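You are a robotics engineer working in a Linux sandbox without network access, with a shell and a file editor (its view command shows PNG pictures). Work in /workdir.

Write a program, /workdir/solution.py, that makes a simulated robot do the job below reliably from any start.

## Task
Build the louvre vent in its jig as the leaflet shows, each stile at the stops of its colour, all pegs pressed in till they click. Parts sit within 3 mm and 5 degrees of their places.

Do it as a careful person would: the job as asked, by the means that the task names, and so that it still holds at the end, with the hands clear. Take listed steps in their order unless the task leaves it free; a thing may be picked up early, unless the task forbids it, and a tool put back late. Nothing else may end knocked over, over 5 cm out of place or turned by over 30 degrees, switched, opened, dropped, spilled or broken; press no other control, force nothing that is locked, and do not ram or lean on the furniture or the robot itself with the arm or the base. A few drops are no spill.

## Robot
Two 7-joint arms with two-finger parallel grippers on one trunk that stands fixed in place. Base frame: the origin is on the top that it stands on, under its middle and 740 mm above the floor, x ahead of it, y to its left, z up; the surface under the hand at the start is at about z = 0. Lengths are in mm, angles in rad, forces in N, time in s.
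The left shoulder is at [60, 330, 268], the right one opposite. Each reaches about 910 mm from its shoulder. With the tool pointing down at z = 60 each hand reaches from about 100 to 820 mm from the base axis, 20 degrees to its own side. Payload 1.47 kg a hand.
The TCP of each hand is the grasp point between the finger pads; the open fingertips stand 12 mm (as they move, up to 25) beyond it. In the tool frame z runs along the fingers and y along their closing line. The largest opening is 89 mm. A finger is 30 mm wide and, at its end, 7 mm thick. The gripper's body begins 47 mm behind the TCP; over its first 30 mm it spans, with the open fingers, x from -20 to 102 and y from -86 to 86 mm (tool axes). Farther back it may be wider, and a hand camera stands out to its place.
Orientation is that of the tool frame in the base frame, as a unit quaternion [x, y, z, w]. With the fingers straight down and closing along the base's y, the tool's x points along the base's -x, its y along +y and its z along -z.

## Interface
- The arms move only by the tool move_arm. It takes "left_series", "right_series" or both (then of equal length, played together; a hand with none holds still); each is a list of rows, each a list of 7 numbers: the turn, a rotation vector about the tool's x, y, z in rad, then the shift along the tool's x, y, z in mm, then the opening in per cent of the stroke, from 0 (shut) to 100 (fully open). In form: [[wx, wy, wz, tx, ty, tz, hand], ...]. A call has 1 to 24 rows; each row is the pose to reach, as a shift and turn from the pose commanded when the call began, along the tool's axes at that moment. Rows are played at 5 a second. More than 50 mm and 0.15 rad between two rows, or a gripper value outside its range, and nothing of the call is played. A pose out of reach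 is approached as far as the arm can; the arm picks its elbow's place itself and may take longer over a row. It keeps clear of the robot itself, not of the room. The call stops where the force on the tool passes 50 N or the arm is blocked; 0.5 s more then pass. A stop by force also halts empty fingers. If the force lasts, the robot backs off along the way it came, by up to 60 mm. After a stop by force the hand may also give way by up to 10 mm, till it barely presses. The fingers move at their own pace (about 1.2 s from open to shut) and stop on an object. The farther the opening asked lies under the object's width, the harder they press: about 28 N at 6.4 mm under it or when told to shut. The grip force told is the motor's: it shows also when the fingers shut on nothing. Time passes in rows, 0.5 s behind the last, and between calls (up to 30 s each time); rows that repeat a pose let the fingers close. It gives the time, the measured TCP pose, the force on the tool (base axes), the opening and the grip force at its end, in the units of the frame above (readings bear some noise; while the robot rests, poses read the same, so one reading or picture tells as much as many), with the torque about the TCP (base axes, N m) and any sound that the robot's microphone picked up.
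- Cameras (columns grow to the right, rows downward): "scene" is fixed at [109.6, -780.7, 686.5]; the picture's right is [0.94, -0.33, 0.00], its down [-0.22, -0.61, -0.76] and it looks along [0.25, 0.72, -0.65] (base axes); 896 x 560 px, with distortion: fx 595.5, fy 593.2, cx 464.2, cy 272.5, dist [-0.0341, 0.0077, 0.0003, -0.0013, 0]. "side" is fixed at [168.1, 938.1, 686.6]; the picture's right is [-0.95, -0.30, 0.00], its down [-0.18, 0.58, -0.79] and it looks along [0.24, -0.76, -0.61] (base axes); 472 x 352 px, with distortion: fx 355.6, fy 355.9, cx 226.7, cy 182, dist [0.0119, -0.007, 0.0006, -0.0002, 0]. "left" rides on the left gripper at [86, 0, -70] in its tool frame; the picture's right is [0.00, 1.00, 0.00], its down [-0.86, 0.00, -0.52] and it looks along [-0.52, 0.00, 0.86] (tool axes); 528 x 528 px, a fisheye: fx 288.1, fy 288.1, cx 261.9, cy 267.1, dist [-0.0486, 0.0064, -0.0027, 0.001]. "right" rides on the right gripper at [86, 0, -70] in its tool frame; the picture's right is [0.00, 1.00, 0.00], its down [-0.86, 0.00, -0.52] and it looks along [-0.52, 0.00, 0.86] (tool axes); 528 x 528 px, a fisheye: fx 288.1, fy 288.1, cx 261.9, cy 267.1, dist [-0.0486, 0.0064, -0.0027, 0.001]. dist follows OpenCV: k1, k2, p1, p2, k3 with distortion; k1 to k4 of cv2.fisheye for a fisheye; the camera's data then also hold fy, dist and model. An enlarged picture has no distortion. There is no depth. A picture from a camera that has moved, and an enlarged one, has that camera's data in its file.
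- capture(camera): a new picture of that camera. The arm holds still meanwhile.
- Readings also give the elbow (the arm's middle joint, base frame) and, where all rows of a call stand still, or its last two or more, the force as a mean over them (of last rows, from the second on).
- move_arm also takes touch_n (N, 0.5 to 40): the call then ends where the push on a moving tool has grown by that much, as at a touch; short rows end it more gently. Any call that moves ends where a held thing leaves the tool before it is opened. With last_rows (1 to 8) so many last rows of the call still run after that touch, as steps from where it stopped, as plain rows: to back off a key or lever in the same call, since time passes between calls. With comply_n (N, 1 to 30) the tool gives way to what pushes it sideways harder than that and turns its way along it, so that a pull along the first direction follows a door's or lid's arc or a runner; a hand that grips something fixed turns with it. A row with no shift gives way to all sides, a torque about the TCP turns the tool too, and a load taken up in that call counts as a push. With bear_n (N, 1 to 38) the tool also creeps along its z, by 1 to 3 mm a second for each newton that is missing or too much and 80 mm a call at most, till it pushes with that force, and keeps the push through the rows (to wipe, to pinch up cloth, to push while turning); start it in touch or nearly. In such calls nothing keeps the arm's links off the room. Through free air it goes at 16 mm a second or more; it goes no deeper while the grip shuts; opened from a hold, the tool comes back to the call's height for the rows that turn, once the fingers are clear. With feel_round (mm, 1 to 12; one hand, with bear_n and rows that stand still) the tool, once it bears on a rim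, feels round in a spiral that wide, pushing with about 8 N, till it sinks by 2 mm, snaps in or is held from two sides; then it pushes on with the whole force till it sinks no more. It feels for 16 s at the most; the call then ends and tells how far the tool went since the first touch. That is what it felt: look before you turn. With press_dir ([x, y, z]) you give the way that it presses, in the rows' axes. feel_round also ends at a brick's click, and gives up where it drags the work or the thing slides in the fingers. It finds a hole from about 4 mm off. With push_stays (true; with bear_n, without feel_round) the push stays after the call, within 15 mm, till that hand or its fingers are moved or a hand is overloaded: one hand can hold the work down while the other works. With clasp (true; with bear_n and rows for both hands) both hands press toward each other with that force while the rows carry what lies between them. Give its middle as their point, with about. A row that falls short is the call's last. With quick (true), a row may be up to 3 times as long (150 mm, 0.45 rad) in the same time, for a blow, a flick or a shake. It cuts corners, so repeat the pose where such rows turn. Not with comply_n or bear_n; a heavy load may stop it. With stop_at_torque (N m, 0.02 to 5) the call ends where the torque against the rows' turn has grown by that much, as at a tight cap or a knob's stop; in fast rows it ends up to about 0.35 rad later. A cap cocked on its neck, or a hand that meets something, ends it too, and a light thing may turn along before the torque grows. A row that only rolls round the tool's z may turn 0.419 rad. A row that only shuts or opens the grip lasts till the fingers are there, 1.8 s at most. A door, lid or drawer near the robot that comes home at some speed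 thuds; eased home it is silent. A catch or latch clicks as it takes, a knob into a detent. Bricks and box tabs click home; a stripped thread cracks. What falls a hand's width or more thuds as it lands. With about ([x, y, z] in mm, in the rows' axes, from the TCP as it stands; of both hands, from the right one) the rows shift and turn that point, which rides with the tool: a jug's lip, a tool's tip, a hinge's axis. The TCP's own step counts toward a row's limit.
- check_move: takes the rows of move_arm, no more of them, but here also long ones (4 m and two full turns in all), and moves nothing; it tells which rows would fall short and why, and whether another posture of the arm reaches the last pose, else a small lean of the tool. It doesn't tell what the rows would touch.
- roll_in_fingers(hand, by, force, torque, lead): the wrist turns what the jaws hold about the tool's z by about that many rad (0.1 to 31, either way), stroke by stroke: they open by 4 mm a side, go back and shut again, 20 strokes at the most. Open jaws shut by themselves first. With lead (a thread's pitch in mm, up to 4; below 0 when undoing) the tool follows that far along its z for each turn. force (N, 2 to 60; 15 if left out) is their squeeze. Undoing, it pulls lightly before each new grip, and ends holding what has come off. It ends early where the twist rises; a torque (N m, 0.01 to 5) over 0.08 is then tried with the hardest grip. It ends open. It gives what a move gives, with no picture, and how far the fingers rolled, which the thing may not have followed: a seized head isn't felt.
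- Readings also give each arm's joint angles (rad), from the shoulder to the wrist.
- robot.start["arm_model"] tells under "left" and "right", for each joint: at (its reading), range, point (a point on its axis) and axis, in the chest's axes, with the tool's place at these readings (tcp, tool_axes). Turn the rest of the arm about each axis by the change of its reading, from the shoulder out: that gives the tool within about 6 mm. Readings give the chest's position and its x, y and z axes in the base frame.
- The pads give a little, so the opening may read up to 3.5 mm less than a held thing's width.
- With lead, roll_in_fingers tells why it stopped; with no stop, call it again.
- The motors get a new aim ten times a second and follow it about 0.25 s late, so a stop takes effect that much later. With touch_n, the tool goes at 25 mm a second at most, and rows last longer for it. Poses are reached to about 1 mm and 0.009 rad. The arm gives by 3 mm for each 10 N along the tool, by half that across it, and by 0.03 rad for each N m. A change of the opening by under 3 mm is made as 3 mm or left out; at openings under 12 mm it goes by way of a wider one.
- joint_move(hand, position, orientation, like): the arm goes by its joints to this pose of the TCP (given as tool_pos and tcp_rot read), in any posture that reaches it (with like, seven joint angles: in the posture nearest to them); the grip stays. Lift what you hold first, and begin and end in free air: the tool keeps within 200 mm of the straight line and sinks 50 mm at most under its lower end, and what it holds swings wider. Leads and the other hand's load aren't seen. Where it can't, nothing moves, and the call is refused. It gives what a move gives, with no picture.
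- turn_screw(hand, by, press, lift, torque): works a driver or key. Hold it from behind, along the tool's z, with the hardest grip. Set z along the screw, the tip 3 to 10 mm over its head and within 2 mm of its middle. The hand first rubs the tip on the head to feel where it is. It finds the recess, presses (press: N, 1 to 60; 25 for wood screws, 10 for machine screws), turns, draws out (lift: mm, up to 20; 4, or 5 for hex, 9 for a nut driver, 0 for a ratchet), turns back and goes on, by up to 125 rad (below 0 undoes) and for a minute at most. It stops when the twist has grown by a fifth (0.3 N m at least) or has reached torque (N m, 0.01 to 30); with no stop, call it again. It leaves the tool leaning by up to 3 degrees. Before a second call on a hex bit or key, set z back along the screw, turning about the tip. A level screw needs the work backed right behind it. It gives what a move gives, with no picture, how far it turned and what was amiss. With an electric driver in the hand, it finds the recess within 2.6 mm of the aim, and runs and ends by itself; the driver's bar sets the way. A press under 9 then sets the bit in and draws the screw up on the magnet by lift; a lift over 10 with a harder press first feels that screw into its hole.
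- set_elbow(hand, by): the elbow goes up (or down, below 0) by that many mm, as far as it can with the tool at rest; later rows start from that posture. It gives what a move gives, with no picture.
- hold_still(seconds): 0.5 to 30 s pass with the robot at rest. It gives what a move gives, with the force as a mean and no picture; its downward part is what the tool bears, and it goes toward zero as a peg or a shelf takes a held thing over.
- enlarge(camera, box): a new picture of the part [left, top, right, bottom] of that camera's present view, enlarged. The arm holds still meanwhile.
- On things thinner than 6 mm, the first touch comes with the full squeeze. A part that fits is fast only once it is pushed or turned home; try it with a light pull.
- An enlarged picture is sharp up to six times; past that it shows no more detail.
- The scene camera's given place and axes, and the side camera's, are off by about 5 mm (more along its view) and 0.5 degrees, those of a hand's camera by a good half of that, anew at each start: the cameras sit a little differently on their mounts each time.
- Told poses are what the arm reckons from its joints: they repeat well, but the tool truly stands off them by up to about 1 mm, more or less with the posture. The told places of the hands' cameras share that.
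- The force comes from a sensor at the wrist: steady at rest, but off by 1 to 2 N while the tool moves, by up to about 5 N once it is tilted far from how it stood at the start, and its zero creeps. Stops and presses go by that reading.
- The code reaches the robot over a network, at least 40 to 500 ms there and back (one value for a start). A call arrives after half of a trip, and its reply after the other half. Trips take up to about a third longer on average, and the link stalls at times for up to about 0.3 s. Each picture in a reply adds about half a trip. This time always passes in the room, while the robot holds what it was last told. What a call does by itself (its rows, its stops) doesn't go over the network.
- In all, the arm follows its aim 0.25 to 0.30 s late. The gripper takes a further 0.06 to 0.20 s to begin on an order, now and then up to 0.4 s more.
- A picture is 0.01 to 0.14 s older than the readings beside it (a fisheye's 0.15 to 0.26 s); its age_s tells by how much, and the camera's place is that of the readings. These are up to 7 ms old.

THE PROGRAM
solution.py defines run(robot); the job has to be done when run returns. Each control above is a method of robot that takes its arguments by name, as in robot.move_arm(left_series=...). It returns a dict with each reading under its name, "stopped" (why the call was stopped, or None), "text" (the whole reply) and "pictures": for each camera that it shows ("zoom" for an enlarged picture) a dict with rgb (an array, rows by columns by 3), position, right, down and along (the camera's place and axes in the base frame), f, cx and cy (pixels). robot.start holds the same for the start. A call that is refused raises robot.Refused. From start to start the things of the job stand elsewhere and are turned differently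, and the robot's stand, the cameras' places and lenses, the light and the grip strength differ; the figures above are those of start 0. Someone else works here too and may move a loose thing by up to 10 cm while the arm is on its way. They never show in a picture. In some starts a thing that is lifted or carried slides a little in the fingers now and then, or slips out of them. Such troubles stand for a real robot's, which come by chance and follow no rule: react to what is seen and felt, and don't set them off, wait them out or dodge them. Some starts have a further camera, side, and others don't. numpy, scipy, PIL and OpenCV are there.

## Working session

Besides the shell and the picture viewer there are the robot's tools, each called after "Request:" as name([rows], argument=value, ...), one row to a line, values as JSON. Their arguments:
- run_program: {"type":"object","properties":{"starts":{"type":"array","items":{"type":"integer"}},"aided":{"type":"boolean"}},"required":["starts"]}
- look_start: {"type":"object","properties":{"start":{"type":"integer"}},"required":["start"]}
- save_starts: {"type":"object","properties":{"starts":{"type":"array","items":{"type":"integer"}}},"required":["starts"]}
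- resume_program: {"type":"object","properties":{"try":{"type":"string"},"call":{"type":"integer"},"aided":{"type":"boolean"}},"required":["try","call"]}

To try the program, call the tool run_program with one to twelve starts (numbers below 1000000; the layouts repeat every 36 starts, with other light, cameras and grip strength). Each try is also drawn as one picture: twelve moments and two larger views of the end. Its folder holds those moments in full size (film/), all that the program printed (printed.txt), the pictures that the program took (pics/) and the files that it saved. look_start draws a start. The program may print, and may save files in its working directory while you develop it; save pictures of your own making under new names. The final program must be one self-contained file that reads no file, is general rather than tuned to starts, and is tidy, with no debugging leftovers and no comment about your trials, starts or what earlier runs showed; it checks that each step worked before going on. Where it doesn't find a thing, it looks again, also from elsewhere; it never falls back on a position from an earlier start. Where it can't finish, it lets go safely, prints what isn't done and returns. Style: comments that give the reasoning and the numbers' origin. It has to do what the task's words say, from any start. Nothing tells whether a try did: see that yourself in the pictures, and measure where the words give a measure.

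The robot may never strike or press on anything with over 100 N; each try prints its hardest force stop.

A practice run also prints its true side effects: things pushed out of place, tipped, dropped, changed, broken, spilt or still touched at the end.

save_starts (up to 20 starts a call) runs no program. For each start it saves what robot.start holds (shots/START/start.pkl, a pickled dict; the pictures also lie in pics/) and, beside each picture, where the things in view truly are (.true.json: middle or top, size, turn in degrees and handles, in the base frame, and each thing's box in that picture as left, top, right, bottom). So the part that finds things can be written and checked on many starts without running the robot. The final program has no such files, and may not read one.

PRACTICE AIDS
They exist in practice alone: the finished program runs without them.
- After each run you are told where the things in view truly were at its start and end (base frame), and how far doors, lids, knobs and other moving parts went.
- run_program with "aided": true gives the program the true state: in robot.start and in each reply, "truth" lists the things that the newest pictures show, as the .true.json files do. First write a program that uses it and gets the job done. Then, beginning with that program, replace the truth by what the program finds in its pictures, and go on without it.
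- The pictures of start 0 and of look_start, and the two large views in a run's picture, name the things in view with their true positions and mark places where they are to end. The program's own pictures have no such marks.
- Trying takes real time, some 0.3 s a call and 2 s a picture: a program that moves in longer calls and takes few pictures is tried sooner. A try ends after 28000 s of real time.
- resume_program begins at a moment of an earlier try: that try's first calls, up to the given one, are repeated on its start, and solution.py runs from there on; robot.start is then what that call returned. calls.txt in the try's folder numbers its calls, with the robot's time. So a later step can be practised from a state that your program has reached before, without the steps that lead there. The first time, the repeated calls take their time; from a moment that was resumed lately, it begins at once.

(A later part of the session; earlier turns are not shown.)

```bash
cd /workdir && sed -n 1,330p src/f_bench.py
```

```text
# ---------------------------------------------------------------------------------------------
# The bench: what stands on it, and how a hand gets about without touching it
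# ---------------------------------------------------------------------------------------------

class Thing:
    def __init__(self, shape, place, fixed=False):
        self.shape, self.place = shape, place
        self.fixed = fixed      # part of the room, or already in its place in the vent
        self.clicked = False
        self.views = []         # of a thing that rests at an unknown height and tilt: where it was found
        self.sought = None      # of a doubtful find: the lost thing that it is taken for

    @property
    def middle(self):
        return apply(self.place, self.shape.middle)

    @property
    def top(self):
        """The level of the face that is up; at its middle, if the thing is tilted."""
        return self.middle[2] + ((self.shape.body(1e4) - self.shape.middle) @ upward(self.place)).max()

    @property
    def standing(self):
        return self.place[2, 2] > 0.9

    @property
    def on_end(self):
        """A peg that stands, on its tip or on its head."""
        return isinstance(self.shape, Peg) and abs(self.place[2, 2]) > 0.9

    @property
    def faces(self):
        """The faces by which a long part can be lifted, the most upward first. A slat that
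        stands or slants may be in a slot or in its grooves, and only comes out by its edge."""
        if self.shape is SLAT and self.place[2, 2] > 0.6:
            return [EZ]
        faces = sorted((EY, -EY, EZ, -EZ), key=lambda face: -self.place[2, :3] @ face)
        return [face for face in faces if self.place[2, :3] @ face > 0.45]

    def solids(self, grow=0.0):
        return self.shape.solids(self.place, grow)

    def off(self, seat):
        """How far its furthest corner is from where it should be."""
        corners = self.shape.body(1e4)
        return np.linalg.norm(apply(self.place, corners) - apply(seat, corners), axis=1).max()


# How a thing can rest: its pose but for x, y and yaw, the height of its top, and the share of its
# edges that a true find shows (look-alikes stay below it).
Rest = namedtuple("Rest", "pose top share")
RESTS = {
    RED_STILE: [Rest(np.eye(4), 40, 0.6)],
    BLUE_STILE: [Rest(np.eye(4), 40, 0.6)],
    RAIL: [Rest(np.eye(4), 40, 0.62)],
    SLAT: [Rest(shift(z=30), 52, 0.55)],
    BLOCK: [Rest(np.eye(4), BLOCK_TOP, 0.6)],
    BEAD: [Rest(np.eye(4), 12, 0.65)],
    CORNER_PEG: [Rest(shift(z=5) @ turn(EY, np.pi / 2) @ shift(z=-27), 5, 0.68)],
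    BUTTON_PEG: [Rest(shift(7, 0, 7.85) @ turn(EY, np.radians(79)) @ shift(z=-26), 6, 0.52),    # on tip and head
                 Rest(shift(7, 0, 8) @ turn(EY, np.pi / 2) @ shift(z=-26), 8, 0.52),            # on its head's side
                 Rest(shift(z=BUTTON_PEG.length) @ turn(EX, np.pi), 12, 0.55)],                 # on its head
}


def rolled(shape, half_height, quarters):
    place = shift(z=half_height) @ turn(EX, quarters * np.pi / 2) @ shift(z=-shape.middle[2])
    return Rest(place, 2 * half_height, 0.58)


FALLEN = {shape: rests[:1] for shape, rests in RESTS.items()}       # how it can rest after a fall
FALLEN[BUTTON_PEG] += RESTS[BUTTON_PEG][2:]
FALLEN[SLAT] = [rolled(SLAT, 4, 1), Rest(shift(z=18), 40, 0.58)]
FALLEN[RAIL] += [rolled(RAIL, 15, 1), rolled(RAIL, 20, 2)]
for stile in (RED_STILE, BLUE_STILE):
    FALLEN[stile] += [rolled(stile, 16, 1), rolled(stile, 16, -1), rolled(stile, 20, 2)]
for peg in (CORNER_PEG, BUTTON_PEG):        # one that slips out upright may land on its flat tip
    FALLEN[peg].append(Rest(np.eye(4), peg.length, 0.58))
LEVELS = (0, PLATE, 24, 38, FRAME_TOP, FRAME_TOP + 12)      # tops that a part may fall on
SURE = 0.8      # the mark of a fallen thing that is plainly seen; look-alikes stay well below it
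KIT = {RED_STILE: 1, BLUE_STILE: 1, RAIL: 2, SLAT: 5, BLOCK: 1, BEAD: 2, CORNER_PEG: 4, BUTTON_PEG: 4}


def in_axes_of(place, turns, shifts):
    """A spread that is given about and along the bench's axes, in the axes of a thing."""
    mix = place[:3, :3].T ** 2
    return np.sqrt(np.r_[mix @ np.square(turns), mix @ np.square(shifts)])


class Bench:
    def __init__(self, robot):
        self.both = [Arm(robot, side) for side in ("right", "left")]
        self.arms = self.both           # those that can work at the jig
        self.back = np.inf              # the hands keep in front of this x
        self.active = None
        self.things = []
        self.missed = []                # where a thing seemed to be, but could not be taken

    def all(self, shape, fixed=None):
        return [thing for thing in self.things if thing.shape is shape and fixed in (None, thing.fixed)]

    def solids(self, *but, seen=np.eye(4)):
        """The boxes of all things but some, for what they hide. seen is where the jig appears."""
        return [(seen @ middle, half) for thing in self.things if thing not in but and thing.shape is not POST
                for middle, half in thing.solids(-0.25)]

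    # ----- Getting about

    def room(self, tool, gap, but=None, load=()):
        """How far the hand, and the boxes that it carries, stay from all other things."""
        boxes = [*hand_boxes(gap), *load]
        middles = np.array([(tool @ middle)[:3, 3] for middle, _ in boxes])
        spans = np.array([np.abs((tool @ middle)[:3, :3]) @ half for middle, half in boxes])
        heights = (middles - spans)[:, 2]
        # The fingers may come down to the bench itself, within its error and that of what they are to take.
        if heights[:4].min() < min(0, but.shape.lowest(but.place) if but else 0) - 1:
            return heights.min()
        room = min(60, heights[4:].min(), self.back - (middles + spans)[:, 0].max())
        for thing in self.things:
            if thing is not but and np.linalg.norm(thing.place[:3, 3] - tool[:3, 3]) < thing.shape.radius + 330:
                centre = apply(inv(tool), thing.place[:3, 3])[None]
                near = [one for one in (load if thing.shape is POST else boxes)
                        if distances(centre, [one])[0] < thing.shape.radius + room]
                if near:
                    room = min(room, distances(apply(inv(tool) @ thing.place, thing.shape.skin), near).min())
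                if near and room < 12:      # a finger's corner may point between the skin's points
                    room = min(room, distances(apply(tool, finger_corners(gap)), thing.solids()).min())
        return room

    def peg_routes(self, arm, goal, load):
        """A peg that slips out must neither fall between the slats nor roll far, and it is hard to pick
        up beside something or at the arm's foot. So it is carried over open bench, as low as things allow."""
        def tip(tool):
            return (tool @ inv(arm.grip))[:3, 3]

        parts, lines = np.linspace(0, 1, 20), []
        ring = [(x, y) for x in (-175, -140, 150) for y in (-185, 185, tip(goal)[1])]
        solids = self.solids(arm.load)
        for vias in itertools.chain(*(itertools.permutations(ring, count) for count in range(3))):
            corners = np.array([tip(arm.aimed)[:2], *vias, tip(goal)[:2]])
            marks = np.r_[0, np.cumsum(np.linalg.norm(np.diff(corners, axis=0), axis=1))]
            line = np.array([np.interp(parts * marks[-1], marks, values) for values in corners.T]).T
            over_vent = ramp((np.abs(line) - (107, 132)).max(1), 25, -25)
            beside = ramp(distances(np.c_[line, 0 * parts + 8], solids), 45, 15)
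            at_foot = ramp(np.linalg.norm(line - arm.shoulder[:2], axis=1), 190, 140)
            lines.append((marks[-1] * (1 + 8 * over_vent + 1.5 * beside + 2 * at_foot).mean(), len(lines), line))
        turning = [arm.blend(arm.drawn_in(arm.aimed), arm.drawn_in(goal), part) for part in parts]
        for _, _, line in sorted(lines)[:8]:
            level = [pose((*spot, 0) - tip(tool)) @ tool for spot, tool in zip(line, turning)]
            heights = [next((z for z in range(25, 200, 15)
                             if self.room(shift(z=z) @ tool, arm.gap, arm.load, load) >= 20), np.inf) for tool in level]
            if max(heights) < np.inf:
                way = [shift(z=z) @ tool for z, tool in zip(ndimage.maximum_filter1d(heights, 3), level)]
                if max(map(arm.strain, way)) < np.inf:
                    yield way + [goal]

    def routes(self, arm, goal, gap):
        """Ways up, across and down: first the low ones that keep 25 mm from everything, then the freest.
        The way that does not rise at all is for a hand that has to stay under the other arm's shoulder."""
        load = arm.load.shape.solids(inv(arm.grip)) if arm.load else ()
        start, tight = arm.aimed, []
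        short = apart(start, goal) < 150 and angle_apart(start, goal) < 0.3
        if apart(start, goal) < 12 and angle_apart(start, goal) < 0.1:
            yield [goal]
        if arm.load and isinstance(arm.load.shape, Peg):
            yield from self.peg_routes(arm, goal, load)
        for height, round_about in itertools.product((110, 140, 170, 230, 340, 0), (False, True)):
            up, down = (shift(z=max(0, height - end[2, 3])) @ end for end in (start, goal))
            across = (up, down) if short else (arm.drawn_in(up), arm.drawn_in(down))
            way = distinct([up, across[0], *[arm.detour(*across)] * round_about, across[1], down])
            steps = arm.between(way, 35, 0.3)[:-1]
            room = min([self.room(tool, gap, arm.load, load) for tool in steps], default=60)
            cramped = any(arm.cramp(tool) > 0 for tool in steps)
            way = distinct([start, *way, goal])[1:] or [goal]
            if room >= 25 and not cramped:
                yield way
            else:
                tight.append((min(room, 25) - 10 * cramped, -len(tight), way))
        tight.sort(reverse=True)
        yield from (way for room, _, way in tight if room >= min(8, tight[0][0]))

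    def travel(self, arm, goal, opening=None):
        self.use(arm)
        for _ in range(3):
            routes = self.routes(arm, goal, max(arm.gap, opening or 0))
            first = next(routes)
            way = next(filter(arm.can_follow, itertools.chain([first], routes)), first)
            arm.sweep(*way, goal, opening=opening)      # the last pose twice, to come to rest
            arm.raise_elbow()
            if apart(arm.tool, goal) < 2.5 and angle_apart(arm.tool, goal) < 0.03:
                return
            if arm.wound and not arm.load:
                self.freshen(arm)
        raise Trouble(f"the {arm.side} hand fell short of its aim")

    def park(self, arm):
        """Out to the arm's own side, 330 mm up: higher than the leaflets, clear of the other arm."""
        bearing = 1.0 if arm.side == "left" else -1.0
        goal = inv(arm.origin) @ flat(*arm.told_shoulder[:2], 330, bearing) @ shift(330) @ HALF_TURN @ DOWN
        for again in range(3):
            if apart(arm.tool, goal) > 20:
                if arm.wound and (again or arm.tool[2, 3] > 200):
                    arm.move(shift(z=40) @ arm.aimed)
                    arm.roll_back()
                routes = self.routes(arm, goal, arm.gap)
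                first = next(routes)
                arm.sweep(*next(filter(arm.can_follow, itertools.chain([first], routes)), first))
                arm.raise_elbow()
        if apart(arm.tool, goal) > 100:     # a joint is at its end, and the other hand might run into this one
            arm.move(shift(z=max(0, 330 - arm.tool[2, 3])) @ arm.aimed)
            arm.unwind(goal)

    def freshen(self, arm):
        """Untangle an arm's joints where there is room for it."""
        self.use(arm)
        self.park(arm)
        arm.unwind(arm.tool)

    def use(self, arm):
        """One arm works at a time."""
        if arm is not self.active:
            for other in self.both:
                if other is not arm:
                    self.park(other)
            self.active = arm

    def view_pose(self, arm, point, distance, yaw, slant):
        """The camera looks at the point from that far, slant rad off the plumb line."""
        tool = turn(EZ, yaw) @ turn(EY, np.arctan2(-arm.camera[0, 2], arm.camera[2, 2]) - slant) @ DOWN
        return pose(point - distance * (tool @ arm.camera)[:3, 2] - (tool @ arm.camera)[:3, 3]) @ tool

    def look_over(self, point, height):
        """Bring a camera over a point, or as near to that as a hand gets. Returns its arm, or None."""
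        options = []
        for arm, yaw, back in itertools.product(self.arms, np.arange(12) * np.pi / 6, (0, 70, 140, 210)):
            spot = point[:2] + back * unit(arm.shoulder[:2] + (380, 0) - point[:2])
            # The hand hides what lies far toward the fingers, so the point is kept 12 degrees
            # from the camera's plumb line.
            tool = flat(*spot, height + CAMERA_AT[2], yaw) @ shift(CAMERA_AT[0] - 0.2 * height) @ DOWN
            cost = arm.strain(tool) + back / 25 + 2.5 * (arm is not self.active) + angle_apart(arm.tool, tool) / 4
            options.append((cost, len(options), arm, tool))
        for cost, _, arm, tool in sorted(options):
            if cost < np.inf and self.room(tool, FULL_GAP) > 25:
                self.use(arm)
                if arm.reaches([tool]):
                    with contextlib.suppress(Trouble):      # a view from short of it will do
                        self.travel(arm, tool, FULL_GAP)
                    return arm
        return None

    # ----- The jig, and each camera's calibration on it

    def jig_views(self):
        """The pictures from the start, then new ones from high up, near and far from each shoulder."""
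        for arm in self.arms:
            yield arm.first_view
        for arm, (x, y) in itertools.product(self.arms, ((340, -200), (340, 100), (480, -100))):
            side = 1 if arm.side == "left" else -1
            self.travel(arm, flat(*(arm.shoulder[:2] + (x, y * side)), 380, np.pi) @ DOWN, FULL_GAP)
            yield arm.look()

    def find_jig(self):
        """From here on, all poses are in the jig's frame."""
        for arm in self.both:
            arm.roll_back()
        for view in self.jig_views():
            plan = Plan(view, view.eye + 100 * view.frame[:3, 2], 420, PLATE, 2.0)
            for guess in itertools.islice(plan.search(JIG, np.eye(4), 0.04), 2):
                guess = max(guess, guess @ HALF_TURN, key=lambda place: plan.looks_like(JIG, place, np.mean))
                place, share = fit([view], JIG, guess, [0.005, 0.005, 0.04, 5, 5, 4], 5)
                origin = flat(*place[:2, 3], 0, yaw_of(place))
                note("jig", to_six(place), share, plan.looks_like(JIG, origin, np.mean))
                if share > 0.55 and plan.looks_like(JIG, origin, np.mean) > 0.3:
                    for arm in self.arms:
                        arm.origin = origin
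                    feet = [(0, 0)] + [arm.told_shoulder[:2] for arm in self.arms]
                    self.things = [Thing(JIG, np.eye(4), True)]
                    self.things += [Thing(POST, inv(origin) @ shift(*foot), True) for foot in feet]
                    return
        raise Trouble("the jig was not found")

    def find_leaflet(self):
        """It is the one tall thing near the work. Until it is found, the hands stay above it."""
        for spot in ((60, 0), (100, -150), (100, 150)):
            arm = self.look_over(np.array(spot, float), 420)
            if arm is None:
                continue
            view = arm.look()
            plan = Plan(view, (150, spot[1]), 400, 0, 3.0)
            for guess in itertools.islice(plan.search(LEAFLET, np.eye(4), 0.03), 3):
                # Its long lower edge makes the search vague about where along it the leaflet stands.
                guesses = [guess @ shift(y=y) for y in (0, 30, -30, 60, -60)]
                place, share = best_fit([view], LEAFLET, guesses, [0.002, 0.03, 0.04, 20, 20, 1], 18, enough=0.88)
                note("leaflet", to_six(place), share)
                if share > 0.78:
                    self.things.append(Thing(LEAFLET, place, True))
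                    self.back = place[0, 3] + LEAFLET_FOOT      # a wall stands somewhere behind it
                    return
        raise Trouble("the leaflet was not found")

    def sight_jig(self, arm):
        """Measure the jig from several sides and slants: pairs of the camera's told pose and the jig's
        pose before the camera. The bench round the jig also gives this camera's colour cast."""
        outward = np.arctan2(*-arm.shoulder[1::-1]) + np.pi
        bench = lattice(box(-170, 170, -200, 200, 0, 0), 10)
        bench = bench[distances(bench, JIG.boxes) > 15]
        sightings, colours = [], []
        for twist, slant in ((1.7, 0.15), (1.7, 0.85), (0, 0.55), (0, 0.1), (-1.7, 0.15), (-1.7, 0.85)):
            tools = [self.view_pose(arm, np.r_[out * unit(-arm.shoulder[:2]), PLATE], 270, outward + twist, slant)
                     for out in (0, 50, -50, 100)]
            tool = min(tools, key=arm.strain)
            if arm.strain(tool) == np.inf or self.room(tool, FULL_GAP) < 25:
                continue
            self.use(arm)
            if arm.wound:
                self.freshen(arm)
            if not arm.reaches([tool]):
                continue
            self.travel(arm, tool, FULL_GAP)
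            view, others = arm.look(), self.solids(*self.all(JIG))
            place, _ = fit([view], JIG, np.eye(4), [0.02] * 3 + [8] * 3, 10, others)
            place, share = fit([view], JIG, place, [0.02] * 3 + [8] * 3, 2, others)
            if share > 0.45:
                sightings.append((view.told, inv(view.frame) @ place))
                colours.append(view.sample(view.rgb, view.pixels(bench))[view.sees(bench)])
                arm.tint = np.median(np.vstack(colours), axis=0) + 2
        return sightings

    def calibrate(self, arm, sightings, doubt):
```

```bash
cd /workdir && sed -n 330,670p src/f_bench.py
```

```text
    def calibrate(self, arm, sightings, doubt):
        """The camera's true place on the hand, and the jig's in this arm's reckoning: only the right
        camera place makes all sightings agree. doubt is how far the jig may be off, in mm."""
        spread = np.repeat([0.006, 4, doubt / 1000, doubt], 3)

        def misses(twelve):
            mount, origin = from_six(twelve[:6]), arm.origin @ from_six(twelve[6:])
            errors = [to_six(inv(origin) @ camera @ mount @ jig) / ([0.002] * 3 + [0.4] * 3)
                      for camera, jig in sightings]
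            return np.concatenate([*errors, twelve / spread])

        twelve = np.zeros(12)
        for loss in ("soft_l1", "cauchy"):      # the second all but ignores a view that was misread
            twelve = optimize.least_squares(misses, twelve, x_scale=([0.01] * 3 + [1] * 3) * 2, loss=loss, f_scale=2).x
        arm.mount, arm.origin = from_six(twelve[:6]), arm.origin @ from_six(twelve[6:])
        note("calib", arm.side, len(sightings), twelve[:3] * 1000, twelve[3:6], twelve[6:9] * 1000, twelve[9:], np.abs(misses(np.r_[twelve[:6], np.zeros(6)]))[:-12].reshape(-1, 6).max(1, initial=0))

    def calibrate_arms(self):
        """An arm that hardly gets to the jig takes the other's reckoning of it, and only relays stray parts."""
        sightings = {arm: self.sight_jig(arm) for arm in self.both[::-1]}
        able = [arm for arm in sightings if len(sightings[arm]) >= 4]
        if not able:
            raise Trouble("no hand gets round the jig to measure it")
        self.arms = able
        for arm in able:
            self.calibrate(arm, sightings[arm], 100)
        for arm in set(self.both) - set(able):
            arm.origin = able[0].origin
            self.calibrate(arm, sightings[arm], 1)

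    # ----- The loose parts

    def guesses_for(self, view, thing):
        """Poses near a resting thing's own to start fits from, since a fit may catch a wrong edge."""
        shape = thing.shape
        if not isinstance(shape, Peg):
            offsets = ((0, 0), (0, 3.5), (0, -3.5), (6, 0), (-6, 0), (0, 7), (0, -7))
            return [thing.place @ shift(x, y) for x, y in offsets]
        if thing.on_end or thing.views:
            guesses = [thing.place @ shift(x, y) for x, y in itertools.product((0, 2.5, -2.5), repeat=2)]
            head = apply(thing.place, (shape.length - 6) * EZ)
            # The view in which it was found left open how far off it is, and how it slants along the sight line.
            for ray in [unit(head - first.eye) for first in thing.views if first is not view]:
                guesses += [pose(head + far * ray) @ turn(unit(np.cross(thing.place[:3, 2], ray)), slant) @ pose(-head)
                            @ thing.place for far in (0, 4, -4, 8, -8) for slant in (0, 0.15, -0.15, 0.3, -0.3)]
            return guesses
        # A lying peg rolls, and its shadow is as dark as itself: it is searched for anew.
        plan, middle = Plan(view, thing.middle, 1.1 * shape.length, thing.middle[2], 0.6), shift(z=shape.length / 2)
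        finds = []
        for rest in RESTS[shape]:
            places = itertools.islice(plan.search(shape, rest.pose, 0.07), 4)
            finds += [place @ middle for place in places
                      if np.linalg.norm((place @ middle)[:2, 3] - thing.middle[:2]) < 15][:1]
        if shape is CORNER_PEG:     # its two ends look much alike
            finds += [place @ turn(EX, np.pi) for place in finds]
        return [place @ shift(y=aside) @ turn(EX, swing) @ inv(middle) for aside in (0, 1.3, -1.3, 2.6, -2.6)
                for swing in (0, 0.08, -0.08) for place in finds] or [thing.place]

    def measure(self, view, thing, reach, widely=False, but=None):
        """Fit a resting thing anew. Returns its pose and the share of its edges that were found."""
        spin = min(0.1, reach / thing.shape.radius)
        in_hole = isinstance(thing.shape, Peg) and thing.standing
        lean = 0.05 if thing.shape is BUTTON_PEG else 0.003     # a corner peg stands plumb on its broad tip
        tilt, rise = (0.1, 6) if thing.views else (lean, 2) if in_hole else (0.01, 1)
        spread = in_axes_of(thing.place, (tilt, tilt, spin), (reach, reach, rise))
        if thing.shape is SLAT and thing.standing and not thing.views:
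            spread[[0, 1, 5]] = 0.06, 0, 0.4 * reach        # its slot in the rack lets it lean, but holds it level
        guesses = self.guesses_for(view, thing) if widely else [thing.place]
        views = [view] + [other for other in thing.views if other is not view]
        return best_fit(views, thing.shape, guesses, spread, reach, self.solids(thing, but))

    def overlaps(self, shape, place, depth=1.5):
        """The things that this one would be sunk into, with its skin or with its very core."""
        skin, core = apply(place, shape.skin), np.array([middle[:3, 3] for middle, _ in shape.solids(place)])
        return [thing for thing in self.things if (thing.shape, shape) != (RACK, SLAT)
                and ((distances(skin, thing.solids()) < -depth).mean() > 0.03
                     or distances(core, thing.solids()).min() < -1)]

    def on_bench(self, thing):
        """The bench ends about 530 mm to the jig's right, and much that shows beyond it passes for a peg."""
        x, y, _ = thing.middle
        return x < self.back and (not isinstance(thing.shape, Peg) or -500 < y < 600)

    def look_at(self, arm, thing):
        if isinstance(thing.shape, Peg):
            return arm.look(apply(thing.place, thing.shape.body(1e4) * 1.3))
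        return arm.look()

    def search(self, arm, view, shape, centre, radius):
        """Add to the known things what the view shows of this shape."""
        small = isinstance(shape, Peg)
        for rest in RESTS[shape]:
            plan, known = Plan(view, centre, radius, rest.top, 1.25 if small else 2.0), self.solids()
            guesses = (Thing(shape, guess) for guess in plan.search(shape, rest.pose, 0.13 if small else 0.04))
            guesses = (thing for thing in itertools.islice(guesses, 60)
                       if not hidden(np.array([[*thing.middle[:2], rest.top]]), view.eye, known)[0])
            finds = []
            for thing in itertools.islice(guesses, KIT[shape] + 4):
                thing.place, share = self.measure(view, thing, 2.0 if small else 5.0)
                looks = plan.looks_like(shape, thing.place)
                in_sight = view.sees(apply(thing.place, shape.skin)).mean()
                note("cand", shape.name, thing.middle, share, looks, in_sight) if share > 0.4 and looks > 0.1 else 0
                if (share > (0.42 if small else rest.share) and looks > 0.25 and in_sight > 0.85
                        and self.on_bench(thing)):
                    finds.append((share + looks / 4, len(finds), thing))
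            for _, _, thing in sorted(finds, reverse=True):
                if len(self.all(shape)) == KIT[shape] or self.overlaps(shape, thing.place):
                    continue
                if small:
                    # A peg is only some 30 pixels long, and shadows pass for one. Enlarged, they don't.
                    close = self.look_at(arm, thing)
                    thing.place, share = self.measure(close, thing, 1.5, widely=True)
                    note("close", thing.middle, share)
                    show(close, [thing], "close")
                    if share < rest.share or self.overlaps(shape, thing.place):
                        continue
                self.things.append(thing)

    def fallen_guesses(self, view, shape, centre):
        """The likeliest poses for each way in which the shape can rest, at each level."""
        small, known = isinstance(shape, Peg), [(middle, half + 2) for middle, half in self.solids()]
        for rest, level in itertools.product(FALLEN[shape], LEVELS):
            plan = Plan(view, centre, 150 + shape.radius, level + rest.top, 1.25 if small else 2.0)
            places = itertools.islice(plan.search(shape, shift(z=level) @ rest.pose, 0.13 if small else 0.04), 30)
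            yield from itertools.islice((place for place in places if not hidden(
                np.array([[*apply(place, shape.middle)[:2], plan.z + 3]]), view.eye, known)[0]),
                1 + KIT[shape] - len(self.all(shape)))

    def settle(self, thing):
        """Fit a long thing to all its views: one view leaves open how high it lies and how it is
        tilted. So it is lifted and swung about its top, again and again while that helps."""
        share, others = 0.0, self.solids()
        rolls = (0.4, 0.8) if thing.shape is SLAT else (0.4,)
        for _ in range(4):
            ray, along = unit(thing.middle - thing.views[-1].eye), thing.place[:3, 0]
            top = pose((*thing.middle[:2], thing.top))
            swings = [0.15 * np.cross(EZ, along), *np.outer(rolls, along)]
            guesses = [pose(far * ray) @ top @ turn(swing) @ inv(top) @ thing.place
                       for swing in [0 * along, *swings, *np.negative(swings)] for far in (0, 9, -9)]
            spread = in_axes_of(thing.place, (0.2, 0.2, 0.06), (6, 6, 10))
            thing.place = best_fit(thing.views, thing.shape, guesses, spread, 6.0, others)[0]
            before, (thing.place, share) = share, fit(thing.views, thing.shape, thing.place, spread, 3.0, others)
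            if not max(before + 0.03, 0.3) < share < 0.75:
                break

    def known_edges(self, view):
        """The edges of all known things in a view: their points, pixels, tangents, and how well they show."""
        edges = [(np.zeros((0, 3)), np.zeros((0, 2)), np.zeros((0, 2)), np.zeros(0))]
        for thing in self.things:
            points, pixels, tangents, scale, _ = drawn_edges(view, thing.shape, thing.place, self.solids(thing))
            edges.append((apply(thing.place, points), pixels, tangents, edge_marks(view, pixels, tangents, scale)))
        return [np.concatenate(column) for column in zip(*edges)]

    def own_share(self, view, thing, known):
        """The share of a find's edges that show. Edges that belong to known things count for
        little. Those that show where it should hide them count against it, as do ends out of sight."""
        points, known_pixels, known_tangents, known_marks = known
        _, pixels, tangents, scale, lengthwise = drawn_edges(view, thing.shape, thing.place, self.solids(thing))
        marks = edge_marks(view, pixels, tangents, np.maximum(0.25 * scale, 1.0))
        ways = (known_pixels - pixels[:, None]) / scale[:, None, None]
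        normals = tangents[:, ::-1] * (1, -1)
        along, across = (np.abs(np.einsum("ikc,ic->ik", ways, axis)) for axis in (tangents, normals))
        borrowed = ((across < 1.3) & (along < 2.5) & (np.abs(tangents @ known_tangents.T) > 0.97)).any(1)
        through = known_marks[hidden(points, view.eye, thing.solids(-1.5))]
        share = share_of(np.where(borrowed, np.minimum(marks, 0.35), marks), lengthwise)
        share *= 1 - 0.4 * overshoot(view, thing.shape, thing.place, self.solids(thing))
        unseen = 1 - view.sees(apply(thing.place, thing.shape.body(1e4))).mean()
        return share - 0.6 * np.maximum(through - 0.3, 0).sum() / (len(through) + 8) - 0.4 * unseen

    def search_fallen(self, arm, views, shape, centre, hints):
        """What may have come to rest anywhere near centre, on its side or on other things, each
        with a mark. hints are poses in a seat or a slot that it may have dropped into."""
        small, view, rough = isinstance(shape, Peg), views[-1], []
        known = [self.known_edges(one) for one in views]
        hints = [hint for hint in hints if view.sees(hint[None, :3, 3])[0]]
        for guess in hints + list(self.fallen_guesses(view, shape, centre)):
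            thing = Thing(shape, guess)
            thing.views = [view]
            thing.place, share = self.measure(view, thing, 2.0 if small else 6.0)
            if share > 0.25 and self.on_bench(thing) and self.could_rest(thing, hints, 12):
                mark = self.own_share(view, thing, known[-1]) + self.colour_mark(view, thing) / 3
                rough.append((mark, len(rough), thing))
        finds, tried = [], []
        for _, _, thing in sorted(rough, reverse=True):
            corners = apply(thing.place, shape.body(1e4))
            if len(tried) == 8 or any(np.linalg.norm(corners[:, None] - other, axis=2).min(1).max() < 5
                                      for other in tried):
                continue
            tried.append(corners)
            if small:
                thing.views = [self.look_at(arm, thing)]
                thing.place, _ = self.measure(thing.views[0], thing, 1.5, widely=True)
                share = self.own_share(thing.views[0], thing, self.known_edges(thing.views[0]))
            else:
                thing.views = list(views)
                self.settle(thing)
                share = np.mean([self.own_share(one, thing, edges) for one, edges in zip(views, known)])
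            looks = self.colour_mark(view, thing)
            note("fallen", shape.name, to_six(thing.place), share, looks, self.could_rest(thing, hints, 3.5), self.would_topple(thing))
            if share > 0.35 and looks > 0.2 and self.could_rest(thing, hints, 3.5):
                misses = sum(apart(thing.place, place) < 6 for place in self.missed)
                finds.append((share + looks / 5 - 0.15 * self.would_topple(thing) - 0.05 * misses, thing))
        return finds

    def colour_mark(self, view, thing):
        shape, small = thing.shape, isinstance(thing.shape, Peg)
        if thing.on_end:
            return 0.5      # its colours do not show from above
        plan = Plan(view, thing.middle, shape.radius + 40, thing.top, 1.25 if small else 2.0)
        # Only its tag tells one stile from the other, so none of its colours may be amiss.
        return plan.looks_like(shape, thing.place, min if thing.standing and not shape.symmetric else np.mean)

    def could_rest(self, thing, hints, slack):
        """Whether the thing is borne by something and sunk into nothing, within slack mm."""
        points, sunk = apply(thing.place, thing.shape.skin), self.overlaps(thing.shape, thing.place, slack)
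        if any(apart(thing.place, hint) < 8 and abs(thing.place[:3, 2] @ hint[:3, 2]) > 0.97 for hint in hints):
            # Holes and grooves are not left out of the boxes, so a part in its seat overlaps them.
            return not any(other.shape is thing.shape for other in sunk)
        lowest = points[:, 2].min()
        return not sunk and lowest > -slack and min(lowest, distances(points, self.solids()).min()) < slack

    def would_topple(self, thing):
        """Whether the thing's middle lies clearly outside the points that may bear it."""
        points = apply(thing.place, thing.shape.skin)
        heights = np.minimum(points[:, 2], distances(points, self.solids(thing)))
        feet = points[heights < max(heights.min(), 0) + 3.5, :2].astype(np.float32)
        return cv2.pointPolygonTest(cv2.convexHull(feet), thing.middle[:2].tolist(), True) < -4

    def search_block(self):
        """Which pegs stand in the block's holes."""
        for block in self.all(BLOCK):
            arm = self.look_over(block.middle, 210)
            if not arm:
                continue
            view = arm.look(np.vstack([apply(shift(z=z) @ block.place, BLOCK.body(1e4)) for z in (0, 38)]))
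            block.place = max((self.measure(view, Thing(BLOCK, block.place @ spin), 4.0, but=block)
                               for spin in (np.eye(4), HALF_TURN)), key=lambda result: result[1])[0]
            mouth = lattice(box(-2, 2, -2, 2, 12, 12), 2)
            rim = [apply(turn(EZ, k * np.pi / 8), (7.5, 0, 12)) for k in range(16)]
            for x, y in itertools.product(BLOCK_HOLES, (18, -18)):
                foot = block.place @ shift(x, y, BLOCK_FLOOR)
                # An empty hole is less than half as bright as the shady side of its rim. A pale peg
                # fills it with light; a black one shows by its outline.
                light = (np.median(view.brightness(apply(foot, mouth)))
                         / np.percentile(view.brightness(apply(foot, rim)), 20))
                share = fit([view], BUTTON_PEG, foot, [0.03, 0.03, 0, 0.7, 0.7, 0.7], 1.5, block.solids(-0.25))[1]
                shape = CORNER_PEG if y > 0 and light > 0.55 else BUTTON_PEG if share > 0.5 else None
                note("hole", x, y, light, share)
                if (shape in self.missing(KIT) and self.overlaps(shape, foot) in ([], [block])
                        and sum(apart(foot, place) < 4 for place in self.missed) < 3):
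                    self.things.append(Thing(shape, foot))

    def missing(self, shapes):
        return [shape for shape in shapes if len(self.all(shape)) < KIT[shape]]

    def survey(self, shapes, near, height, looks):
        """Look over a point, then over the bench round it, until nothing of these shapes is missing."""
        grid = np.array(list(itertools.product((-120, 60, 240), (-440, -250, 0, 250, 440))), float)
        near = np.array(near[:2], float)
        spots = sorted((spot for spot in grid if np.linalg.norm(spot - near) > 60),
                       key=lambda spot: np.linalg.norm(spot - near))
        for spot in [near, *spots][:looks]:
            if not self.missing(shapes):
                break
            arm = self.look_over(spot, height)
            view = arm and arm.look()
            for shape in self.missing(shapes) if arm else ():
                self.search(arm, view, shape, spot, 1.1 * height)

    def find_again(self, lost, hints):
        """Look for a thing that was moved or fell: from above its last place, then from round about."""
        shape, count, small = lost.shape, len(self.all(lost.shape)), isinstance(lost.shape, Peg)
        if small and lost.standing and distances(lost.place[None, :3, 3], [
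                one for block in self.all(BLOCK) for one in block.solids()])[0] < 0:
            # It stood in the block, which may have been moved with all that stands in it.
            self.things = [thing for thing in self.things if thing.shape is not BLOCK
                           and (thing.fixed or not isinstance(thing.shape, Peg) or not thing.standing)]
            self.missed.append(lost.place)
            self.survey([BLOCK], lost.middle, 300, 5)
            self.search_block()
        views, finds = [], []
        for aside in ((-60, 50), (20, -30), (-70, -110), (70, 110), (-130, 60), (90, -120)):
            if len(self.all(shape)) > count or any(mark > SURE for mark, _ in finds):
                break
            centre = max([(0.6, lost), *finds], key=lambda find: find[0])[1].middle
            arm = self.look_over(centre[:2] + aside, 270)
            if not arm:
                continue
            view = arm.look()
            views = [*views[-1:], view]
            # Whatever moved this thing may have moved its neighbours.
            for thing in [thing for thing in self.things if not thing.fixed and apart(thing.place, lost.place) < 160]:
                if (not (isinstance(thing.shape, Peg) and thing.standing) and thing.shape is not BLOCK
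                        and view.sees(apply(thing.place, thing.shape.skin)).all()
                        and not self.confirm(arm, thing, 3.0, widely=not isinstance(thing.shape, Peg), view=view)):
                    self.things.remove(thing)
                    count -= thing.shape is shape
            for other in self.missing(KIT):
                if other is not shape or small:
                    self.search(arm, view, other, lost.middle, 300)
            # A long part's height takes two views to tell; a peg's shows by its size when enlarged.
            if len(self.all(shape)) <= count and (len(views) > 1 or small):
                finds += self.search_fallen(arm, views, shape, centre, hints)
        if small and len(self.all(shape)) <= count and not any(mark > SURE for mark, _ in finds):
            self.survey([shape], lost.middle, 300, 16)      # it may have rolled a long way
        for mark, thing in sorted(finds, key=lambda find: -find[0]):
            # More than one is missing where the rack was moved; then all of them show equally well.
            if (shape in self.missing(KIT) and (mark > SURE or len(self.all(shape)) <= count)
                    and not any(other.shape is shape for other in self.overlaps(shape, thing.place))):
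                thing.sought = None if mark > SURE else lost
                self.things.append(thing)
                show(thing.views[-1], [thing], "fallen")

    def screened(self, thing, tool):
        """Whether other things hide most of a fallen thing from the camera of a hand at this pose."""
        return not thing.standing and hidden(
            apply(thing.place, thing.shape.body(8.0)), apply(tool, CAMERA_AT), self.solids(thing)).mean() > 0.5

    def confirm(self, arm, thing, reach, widely=False, view=None, least=0.5):
        """Measure a resting thing from where the hand is. False if it is not there any more."""
        if self.screened(thing, arm.tool):
            return True     # the fingers will have to tell
        if view is None or isinstance(thing.shape, Peg):
            view = self.look_at(arm, thing)
        place, share = self.measure(view, thing, reach, widely)
        if thing.views:     # they help to place it, but only the new view tells that it is still there
            play = np.repeat([0.02, 0.7], 3) * isinstance(thing.shape, Peg)     # enlarged, the arm's own errors show
            place, share = fit([view], thing.shape, place, play, reach, self.solids(thing))
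        note("confirm", thing.shape.name, arm.side, share, to_six(inv(thing.place) @ place))
        show(view, [Thing(thing.shape, place)], "take")
        # A pale peg hardly stands out from its block, nor a fallen part from the vent.
        if share > min(least, 0.3 if thing.shape is CORNER_PEG and thing.standing else 0.4 if thing.views else 1):
            thing.place, thing.sought = place, None
            return True
        return False
```

```bash
cd /workdir && sed -n 1,340p src/g_steps.py
```

```text
# ---------------------------------------------------------------------------------------------
# Grips: the tool's pose in a thing's frame. The fingers always close along the thing's y.
# ---------------------------------------------------------------------------------------------

# With sink, the hand feels that much further down, for what the peg lies on.
Grip = namedtuple("Grip", "tool width opening cost sink", defaults=[0])
SLAT_ASIDE = 50.0       # a slat's end is as pale as lit wood, so it is looked at this far out, over the bench
SHALLOW = 37.5          # a slat held by its width is let go this short, or a finger would meet the next slat


def fingers_at(point, yaw, lean, width):
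    """The tool that closes square to yaw, leans toward yaw, and has its fingertips' lowest edge
    level with the point. Both ways round: with the camera behind and in front."""
    ends = shift(*point) @ turn(EZ, yaw) @ shift(z=15 * abs(np.sin(lean))) @ turn(EY, lean)
    return [ends @ flip @ DOWN @ shift(z=-fingertip(width)) for flip in (np.eye(4), HALF_TURN)]


def bar_grips(shape, face, depths=(1,)):
    """Onto one face of a long part and across it: by its middle, or off it and leaning where room
    is short. depths are shares of the depth that the fingertips should have below that face."""
    top = pose(shape.middle, np.array([EX, np.cross(face, EX), face]).T)
    _, width, height = np.ptp(apply(inv(top), shape.body(1e4)), axis=0)
    # That depth, the play round the part when the fingers open, and how far from its middle it can be held.
    depth, play, furthest = {RED_STILE: (22, 14, 60), BLUE_STILE: (22, 14, 60), RAIL: (13, 14, 45),
                             BEAD: (10.2, 14, 75), SLAT: (20, 8.5, 40)}[shape]
    if face[2] < 0.5:       # so little that the lower finger clears the bench when the part is tipped
        depth, play, furthest = (6.4, 12, 66) if shape is SLAT and face[1] else (9, 14, furthest)
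    back = 12 * (width < 10)        # so that the camera looks along a slat's top edge, not at its end face
    grips = []
    for along, lean, spare, share in itertools.product(
            np.linspace(-furthest, furthest, 5), (0, -0.25, 0.25), (play, 5), depths):
        cost = abs(along) / 30 + abs(lean) * 8 + 3 * (spare < play) + 6 * (1 - share)
        grips += [Grip(top @ tool @ shift(-back), width, width + spare, cost)
                  for tool in fingers_at((along, 0, height / 2 - share * depth), 0, lean, width)]
    return grips


def standing_grips(peg):
    """From above, by the top of a peg that stands in a hole."""
    level = peg.shape.length - 11
    return [Grip(tool, peg.shape.width, peg.shape.width + 10, abs(lean) * 8)
            for yaw, lean in itertools.product(np.arange(6) * np.pi / 6, (0, -0.25, 0.25))
            for tool in fingers_at((0, 0, level), yaw, lean, peg.shape.width)]


def free_length(grip, gap):
    """How deep a held peg can go into its hole before a finger lands beside it."""
    return apply(grip, finger_corners(gap))[:, 2].min()


def lying_grips(peg):
    """Across a lying peg and leaning toward its top, so that a leaning hand can stand it up.
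    The fingertips' edge crosses its axis 10 mm from its top; the rest is free to go in."""
    point, axis = apply(peg.place, (peg.shape.length - 10) * EZ), peg.place[:3, 2]
    yaw, level, width = np.arctan2(axis[1], axis[0]), peg.shape.lowest(peg.place, 12) + 1.5, peg.shape.width
    grips = []
    for lean, spare in itertools.product((0.97, 0.85, 0.72, 0.6), (10, 5)):
        # The fingertips' lowest corner is at level, and the crossing that far up along their edge.
        up = min((point[2] - level) / np.sin(lean), 30)
        middle = flat(*point[:2], level, yaw) @ shift((up - 15) * np.cos(lean))
        tool = inv(peg.place) @ fingers_at(middle[:3, 3], yaw, lean, width)[0]
        short = max(0, PEG_DEPTH[peg.shape] - 9 - free_length(tool, width))     # of the hole's tight part
        grips.append(Grip(tool, width, width + spare, abs(0.85 - lean) * 4 + (spare < 10) + short))
    return grips


def fitting_grips(thing):
    """The grips with which a part can go into its seat."""
    if isinstance(thing.shape, Peg):
        return standing_grips(thing) if thing.standing else [] if thing.on_end else lying_grips(thing)
    for face in thing.faces[:1]:
        if thing.shape is SLAT:     # held by its edge, its end toward the camera has to stay in the picture
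            return [grip._replace(cost=grip.cost + 4 * (face[2] and abs(apply(grip.tool, CAMERA_AT)[0]) > 80))
                    for grip in bar_grips(SLAT, face) if face[1] or inv(grip.tool)[0, 3] < 35]
        if face[2] > 0:
            return bar_grips(thing.shape, face)
    return []


def rescue_grips(thing):
    """Grips that only move a lying peg. It may touch a wall; then the very edges of the pads
    have to do: across its thick end, across its shaft alone, or on its two ends. Under
    something tall the hand leans, or it rolls round the peg until one finger is at the bench."""
    peg = thing.shape
    bearing, heights = np.arctan2(*thing.place[1::-1, 2]), np.linspace(0, peg.length, 40)
    holds = [(peg.length - 7 + along, 0, 0, peg.width, abs(along) / 8) for along in (0, -12, 12)]
    holds += [(along, 0, 0, 2 * peg.profile[1, 1], 2) for along in (16, 8, 0, -5)]
    holds += [(peg.length / 2, aside, np.pi / 2, peg.length, 4 + abs(aside) / 8) for aside in (0, -9, 9, -13, 13)]
    slants = [(0, 0), (-0.3, 0), (0.3, 0), (-0.55, 0), (0.55, 0), (0, -0.3), (0, 0.3)]
    grips = []
    for (along, aside, across, width, cost), (lean, roll), (askew, spare, extra) in itertools.product(
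            holds, slants, ((0, 10, 0), (0, 5, 1), (0.45, 11, 3), (-0.45, 11, 3))):
        if across and (askew or roll or lean and peg is BUTTON_PEG):
            continue        # pads that come askew turn a peg by its sides, but squeeze it out by its ends
        point = flat(*apply(thing.place, along * EZ), bearing + across + askew) @ shift(aside) @ turn(EX, roll)
        tools = [point @ tool for tool in fingers_at((0, 0, 0), 0, lean, width)]
        level = peg.lowest(thing.place, max(12, peg.length - along + 5)) + 1.2
        drop = (apply(tools[0], finger_corners(width + spare * bool(roll)))[:, 2].min() - level) / np.cos(roll)
        tools = [inv(thing.place) @ pose(-drop * point[:3, 2]) @ tool for tool in tools]
        sides = np.outer(np.interp(heights, *peg.profile.T), unit(np.cross(EZ, tools[0][:3, 2])))
        x, y, z = apply(inv(tools[0]), np.vstack([np.outer(heights, EZ) + a * sides for a in (-1, 1)])).T
        between = y[(np.abs(x) < 14) & (z < fingertip(width) - 1)]      # of its outline, as the hand comes to it
        if (len(between) > 7 and width - 1.5 < np.ptp(between) < width + spare - 2
                and distances(apply(inv(tools[0]), peg.skin), hand_boxes(width + spare)).min() > 1):
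            grips += [Grip(tool, width, width + spare, cost + extra + 4 * abs(lean) + 8 * abs(roll), 2)
                      for tool in tools]
    return grips


def bearing_grips(thing, way):
    """The shut fingertips on top of a thing, to draw it this way. They bear with their lowest edge,
    since a slanting face would push it off. On a button they rather take the shaft: its head may tumble."""
    shape, axis = thing.shape, thing.place[:3, :3] @ thing.shape.axis
    spots, turns, rolls = [(along, thing.top - thing.middle[2], k) for k, along in enumerate((0, -35, 35))], (0,), (0,)
    if isinstance(shape, Peg):
        spots = [(along, np.interp(shape.length / 2 + along, *shape.profile.T), cost)
                 for along, cost in ((0, 0), (10, 3))]
        turns = (0, np.pi / 2)
        if abs(unit(way) @ axis) < 0.5:     # only to roll a peg may they bear on its flank
            rolls = (0, -0.3, 0.3, -0.55, 0.55)
    grips = []
    for (along, top, cost), across, roll, lean, flip in itertools.product(
            spots, turns, rolls, (0, -0.25, 0.25, -0.5, 0.5), (np.eye(4), HALF_TURN)):
        edge = flat(*thing.middle + along * axis, np.arctan2(axis[1], axis[0])) @ turn(EX, roll) @ shift(z=top)
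        ends = edge @ turn(EY, lean) @ shift(-np.copysign(7 if across else 15, lean))
        tool = ends @ turn(EZ, across) @ flip @ DOWN @ shift(z=-fingertip(0))
        if (apply(tool, finger_corners(0))[:, 2].min() > shape.lowest(thing.place) + 2.5
                and distances(apply(inv(tool) @ thing.place, shape.skin), hand_boxes(1)).min() > -1):
            grips.append(Grip(inv(thing.place) @ tool, 0, 0, cost + 6 * abs(lean) + 8 * abs(roll)))
    return grips


def plainest(grips):
    return [grip for grip in grips if grip.cost == min(other.cost for other in grips)]


def face_of(tool):
    """The face of a long part that a grip comes onto."""
    k = 1 + np.abs(tool[1:3, 2]).argmax()
    return -np.eye(3)[k] * np.sign(tool[k, 2])


def pressing_grips(peg):
    """The shut fingertips on a peg's top."""
    return [Grip(tool @ shift(z=15 * abs(np.tan(lean))), 0, 0, abs(lean) * 16)
            for yaw, lean in itertools.product(np.arange(6) * np.pi / 6, (0, -0.2, 0.2, -0.28, 0.28))
            for tool in fingers_at((0, 0, peg.shape.length), yaw, lean, 0)]


def squared(measured, planned):
    """The grip once the pads have shut: they centre a thing and turn it parallel to themselves."""
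    closing = planned[:3, 1]
    position = measured[:3, 3] + closing * (closing @ (planned[:3, 3] - measured[:3, 3]))
    return pose(position) @ turn(np.cross(measured[:3, 1], closing)) @ pose(rotation=measured[:3, :3])


def turns_of(shape, seat):
    """All the poses in which a part fills its seat."""
    count = 12 if isinstance(shape, Peg) else 2 if shape.symmetric else 1
    poses = [seat @ turn(EZ, 2 * np.pi * k / count) for k in range(count)]
    return poses + [place @ turn(EY, np.pi) for place in poses if shape is SLAT]


def swung(place, step):
    """A bead's pose, and the same swung about either of its holes."""
    return [place] + [place @ shift(x) @ turn(EZ, k * step) @ shift(-x)
                      for k in (1, -1, 2, -2) for x in (-BUTTON_Y, BUTTON_Y)]


def tipped(shape, place, face):
    """The pose in which to let go of a thing that is held by this face, so that it comes to rest at place.

    If that face has to end at the side, the thing is stood on its far lower edge, just past its
    balance, and topples.
    """
    face = place[:3, :3] @ face
    if isinstance(shape, Peg) or face[2] > 0.5:
        return place
    corners = apply(place, shape.body(1e4))
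    pivot = corners[np.argmin(corners @ (face + EZ))]
    lever = apply(place, shape.middle) - pivot
    angle = min(np.arctan2(lever @ face, lever[2]) - 0.15, 0.8)
    return pose(pivot) @ turn(np.cross(face, EZ), angle) @ pose(-pivot) @ place


class Job(Bench):
    def __init__(self, robot):
        super().__init__(robot)
        self.lost = []              # things that went missing, each with the poses it may be in
        self.seat = np.eye(4)       # where the part of the present step is to go
        self.choice = None          # the arm and the grip that were last planned,
        self.failed = Counter()     # and how often each such choice has failed in the present step
        self.dead_ends = []         # places from which no hand could bring the present part to its seat

    # ----- Taking

    def awkward(self, arm, tool, gap, thing):
        strain = arm.strain(tool)
        room = self.room(tool, gap, thing) if strain < np.inf else 0
        return strain + max(0, 5 - room) if room > 0.5 else np.inf

    def seat_for(self, arm, thing, grip, width, seats):
        """Of the seats, the one that this arm serves best with this grip; None if there is none.
        Where they are not mere turns of one seat, they come in the order of their merit."""
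        costs = [self.awkward(arm, seat @ grip, width + 6, thing) + k / (100 if apart(seat, seats[0]) < 1 else 8)
                 for k, seat in enumerate(seats)]
        for k in np.argsort(costs)[:3]:
            tool = seats[k] @ grip
            hover = shift(z=15) @ tool @ shift(SLAT_ASIDE * (thing.shape is SLAT), 0, -70)
            if costs[k] < np.inf and arm.reaches([hover, shift(z=-6) @ tool]):
                return seats[k]
        return None

    def plan(self, thing, grips, seats, relay=False):
        """An arm, a grip with which it can take the thing, and one of the seats that it can
        then bring it to. None if there are none."""
        arms = self.both if relay else self.arms
        for arm in arms:
            if arm.wound:       # or it would seem to reach less than it can
                self.freshen(arm)
        options = []
        for arm, (k, grip) in itertools.product(arms, enumerate(grips)):
            failures = 3 * self.failed[arm, k] + sum(n for (other, _), n in self.failed.items() if other is arm)
            cost = grip.cost + failures + (arm is not self.active) + 2 * (arm not in self.arms)
            bound = cost + arm.strain(thing.place @ grip.tool) + min(arm.strain(seat @ grip.tool) for seat in seats)
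            options.append((bound, len(options), cost, arm, k))
        # Room is slow to reckon, so it is added only for options that could still be the best.
        checked = []
        for bound, order, cost, arm, k in sorted(options) + [(np.inf, 0, 0, None, 0)]:
            while checked and min(checked)[0] <= bound:
                checked.sort()
                self.choice = best_arm, best = checked.pop(0)[2:]
                self.use(best_arm)
                tool = thing.place @ grips[best].tool
                if best_arm.reaches([tool @ shift(z=-70), tool]):
                    seat = self.seat_for(best_arm, thing, grips[best].tool, grips[best].width, seats)
                    if seat is not None:
                        return best_arm, grips[best], seat
            if bound == np.inf:
                return None
            tool = thing.place @ grips[k].tool
            cost += self.awkward(arm, tool, grips[k].opening, thing)
            if cost < np.inf:
                cost += 4 * self.screened(thing, tool @ shift(z=-70))
                cost += min(self.awkward(arm, seat @ grips[k].tool, grips[k].width + 6, thing) for seat in seats)
            if cost < np.inf:
                checked.append((cost, order, arm, k))

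    def lose(self, thing, *hints):
        """Forget where a thing is. It will be looked for before the next part is taken."""
        rises = (-14, -4) if isinstance(thing.shape, Peg) else range(0, 41, 8) if thing.shape is SLAT else (0, 8)
        self.things.remove(thing)
        if thing.sought:        # it was a look-alike, so the search starts from the old place again
            self.missed.append(thing.place)
        self.lost.append((thing.sought or thing, [*hints, *(self.seat @ shift(z=rise) for rise in rises)]))

    def find_lost(self):
        while self.lost:
            self.find_again(*self.lost.pop())

    def approach(self, thing, arm, grip):
        """Go to 70 mm before a thing, and measure it from there."""
        note("take", to_six(grip.tool), grip[1:])
        before = thing.place @ grip.tool @ shift(z=-70)
        self.travel(arm, before, grip.opening)
        # Under an upright upper arm, the first and third joints creep round against each other.
        # Once the hand holds something, that cannot be undone.
        if abs(arm.joints[2]) > 1.3 and self.room(shift(z=120) @ before, grip.opening) > 50:
            if arm.move(shift(z=120) @ before):
                with contextlib.suppress(arm.robot.Refused):
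                    arm.unwind(arm.tool, 3)
            self.travel(arm, before)
        if not self.confirm(arm, thing, 1.5 if thing.shape is BUTTON_PEG else 4.0, widely=True):
            self.lose(thing)
            raise Gone(f"the {thing.shape.name} is not where it was seen")

    def grasp(self, thing, arm, grip):
        """Feel the way down round a thing, look again and grip."""
        self.approach(thing, arm, grip)
        name, tool = thing.shape.name, thing.place @ grip.tool
        arm.move(tool @ shift(z=-45), *[tool @ shift(z=grip.sink)] * 2, touch_n=4 if grip.sink else 6)
        if apart(arm.tool, tool) > 2.5 + grip.sink / 2 or not self.confirm(arm, thing, 1.0, least=0.3):
            arm.move(tool @ shift(z=-70))
            self.lose(thing, thing.place)
            raise Trouble(f"the {name} did not come between the fingers")
        arm.set_gap(0)
        if not grip.width - 4.5 < arm.gap < grip.width + 2:
            arm.set_gap(grip.opening)
            arm.move(tool @ shift(z=-70))
            self.lose(thing, thing.place)
            raise Trouble(f"the {name} was not gripped")
        arm.load, arm.width, arm.taken_from, thing.views, thing.sought = thing, arm.gap, thing.place, [], None
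        arm.grip = squared(inv(thing.place) @ arm.tool, grip.tool)

    def take(self, thing, arm, grip):
        self.grasp(thing, arm, grip)
        in_slot = thing.shape is SLAT and grip.width < 10
        arm.move(pose((50 * thing.place[:3, 2]) if in_slot else 35 * EZ) @ arm.aimed, stride=12)

    def fetch(self, shape, seat):
        """Take a loose part. Returns the arm, and the seat turned as suits that arm."""
        self.seat = seat
        self.find_lost()
        if isinstance(shape, Peg) and not self.all(shape, False):
            self.search_block()
        for height in (300, 220):
            if all(thing.views for thing in self.all(shape, False)):        # none, or only fallen ones
                self.survey([shape], (0, 0), height, 16)
        loose = sorted(self.all(shape, False), key=lambda thing: (not thing.views, apart(thing.place, seat)))
        if not loose:
            raise Stuck(f"no {shape.name} was found")
        for thing in loose:
            if shape is SLAT and thing.place[2, 2] < 0:     # it is the same upside down
                thing.place = thing.place @ turn(EY, np.pi)
            for moved in (False, True):
                shallow = shape is SLAT and not any(face[2] for face in thing.faces[:1])
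                choice = self.plan(thing, fitting_grips(thing), turns_of(shape, seat @ shift(z=SHALLOW * shallow)))
                if choice:
                    self.take(thing, *choice[:2])
                    return choice[0], choice[2]
                self.dead_ends.append(thing.middle)
                if thing.on_end and not thing.standing:
                    self.tip_over(thing)
                if self.failed.total() % 3 == 2:        # the grips that fit round it seem to be poor ones
                    self.failed[None, 0] += 1
                    self.drag_clear(thing)
                if moved or not self.move_clear(thing):
                    break
        for thing in loose:
            self.drag_clear(thing)
        for thing in loose:
            if thing.views:     # a fallen one may lie otherwise than it seemed
                self.lose(thing)
        raise Trouble(f"no hand can bring the {shape.name} to its place")

    # ----- Laying things aside

    def free_places(self, thing, taken, face):
        """Places on the bare bench where the thing can lie, and from which it can go to its seat,
```

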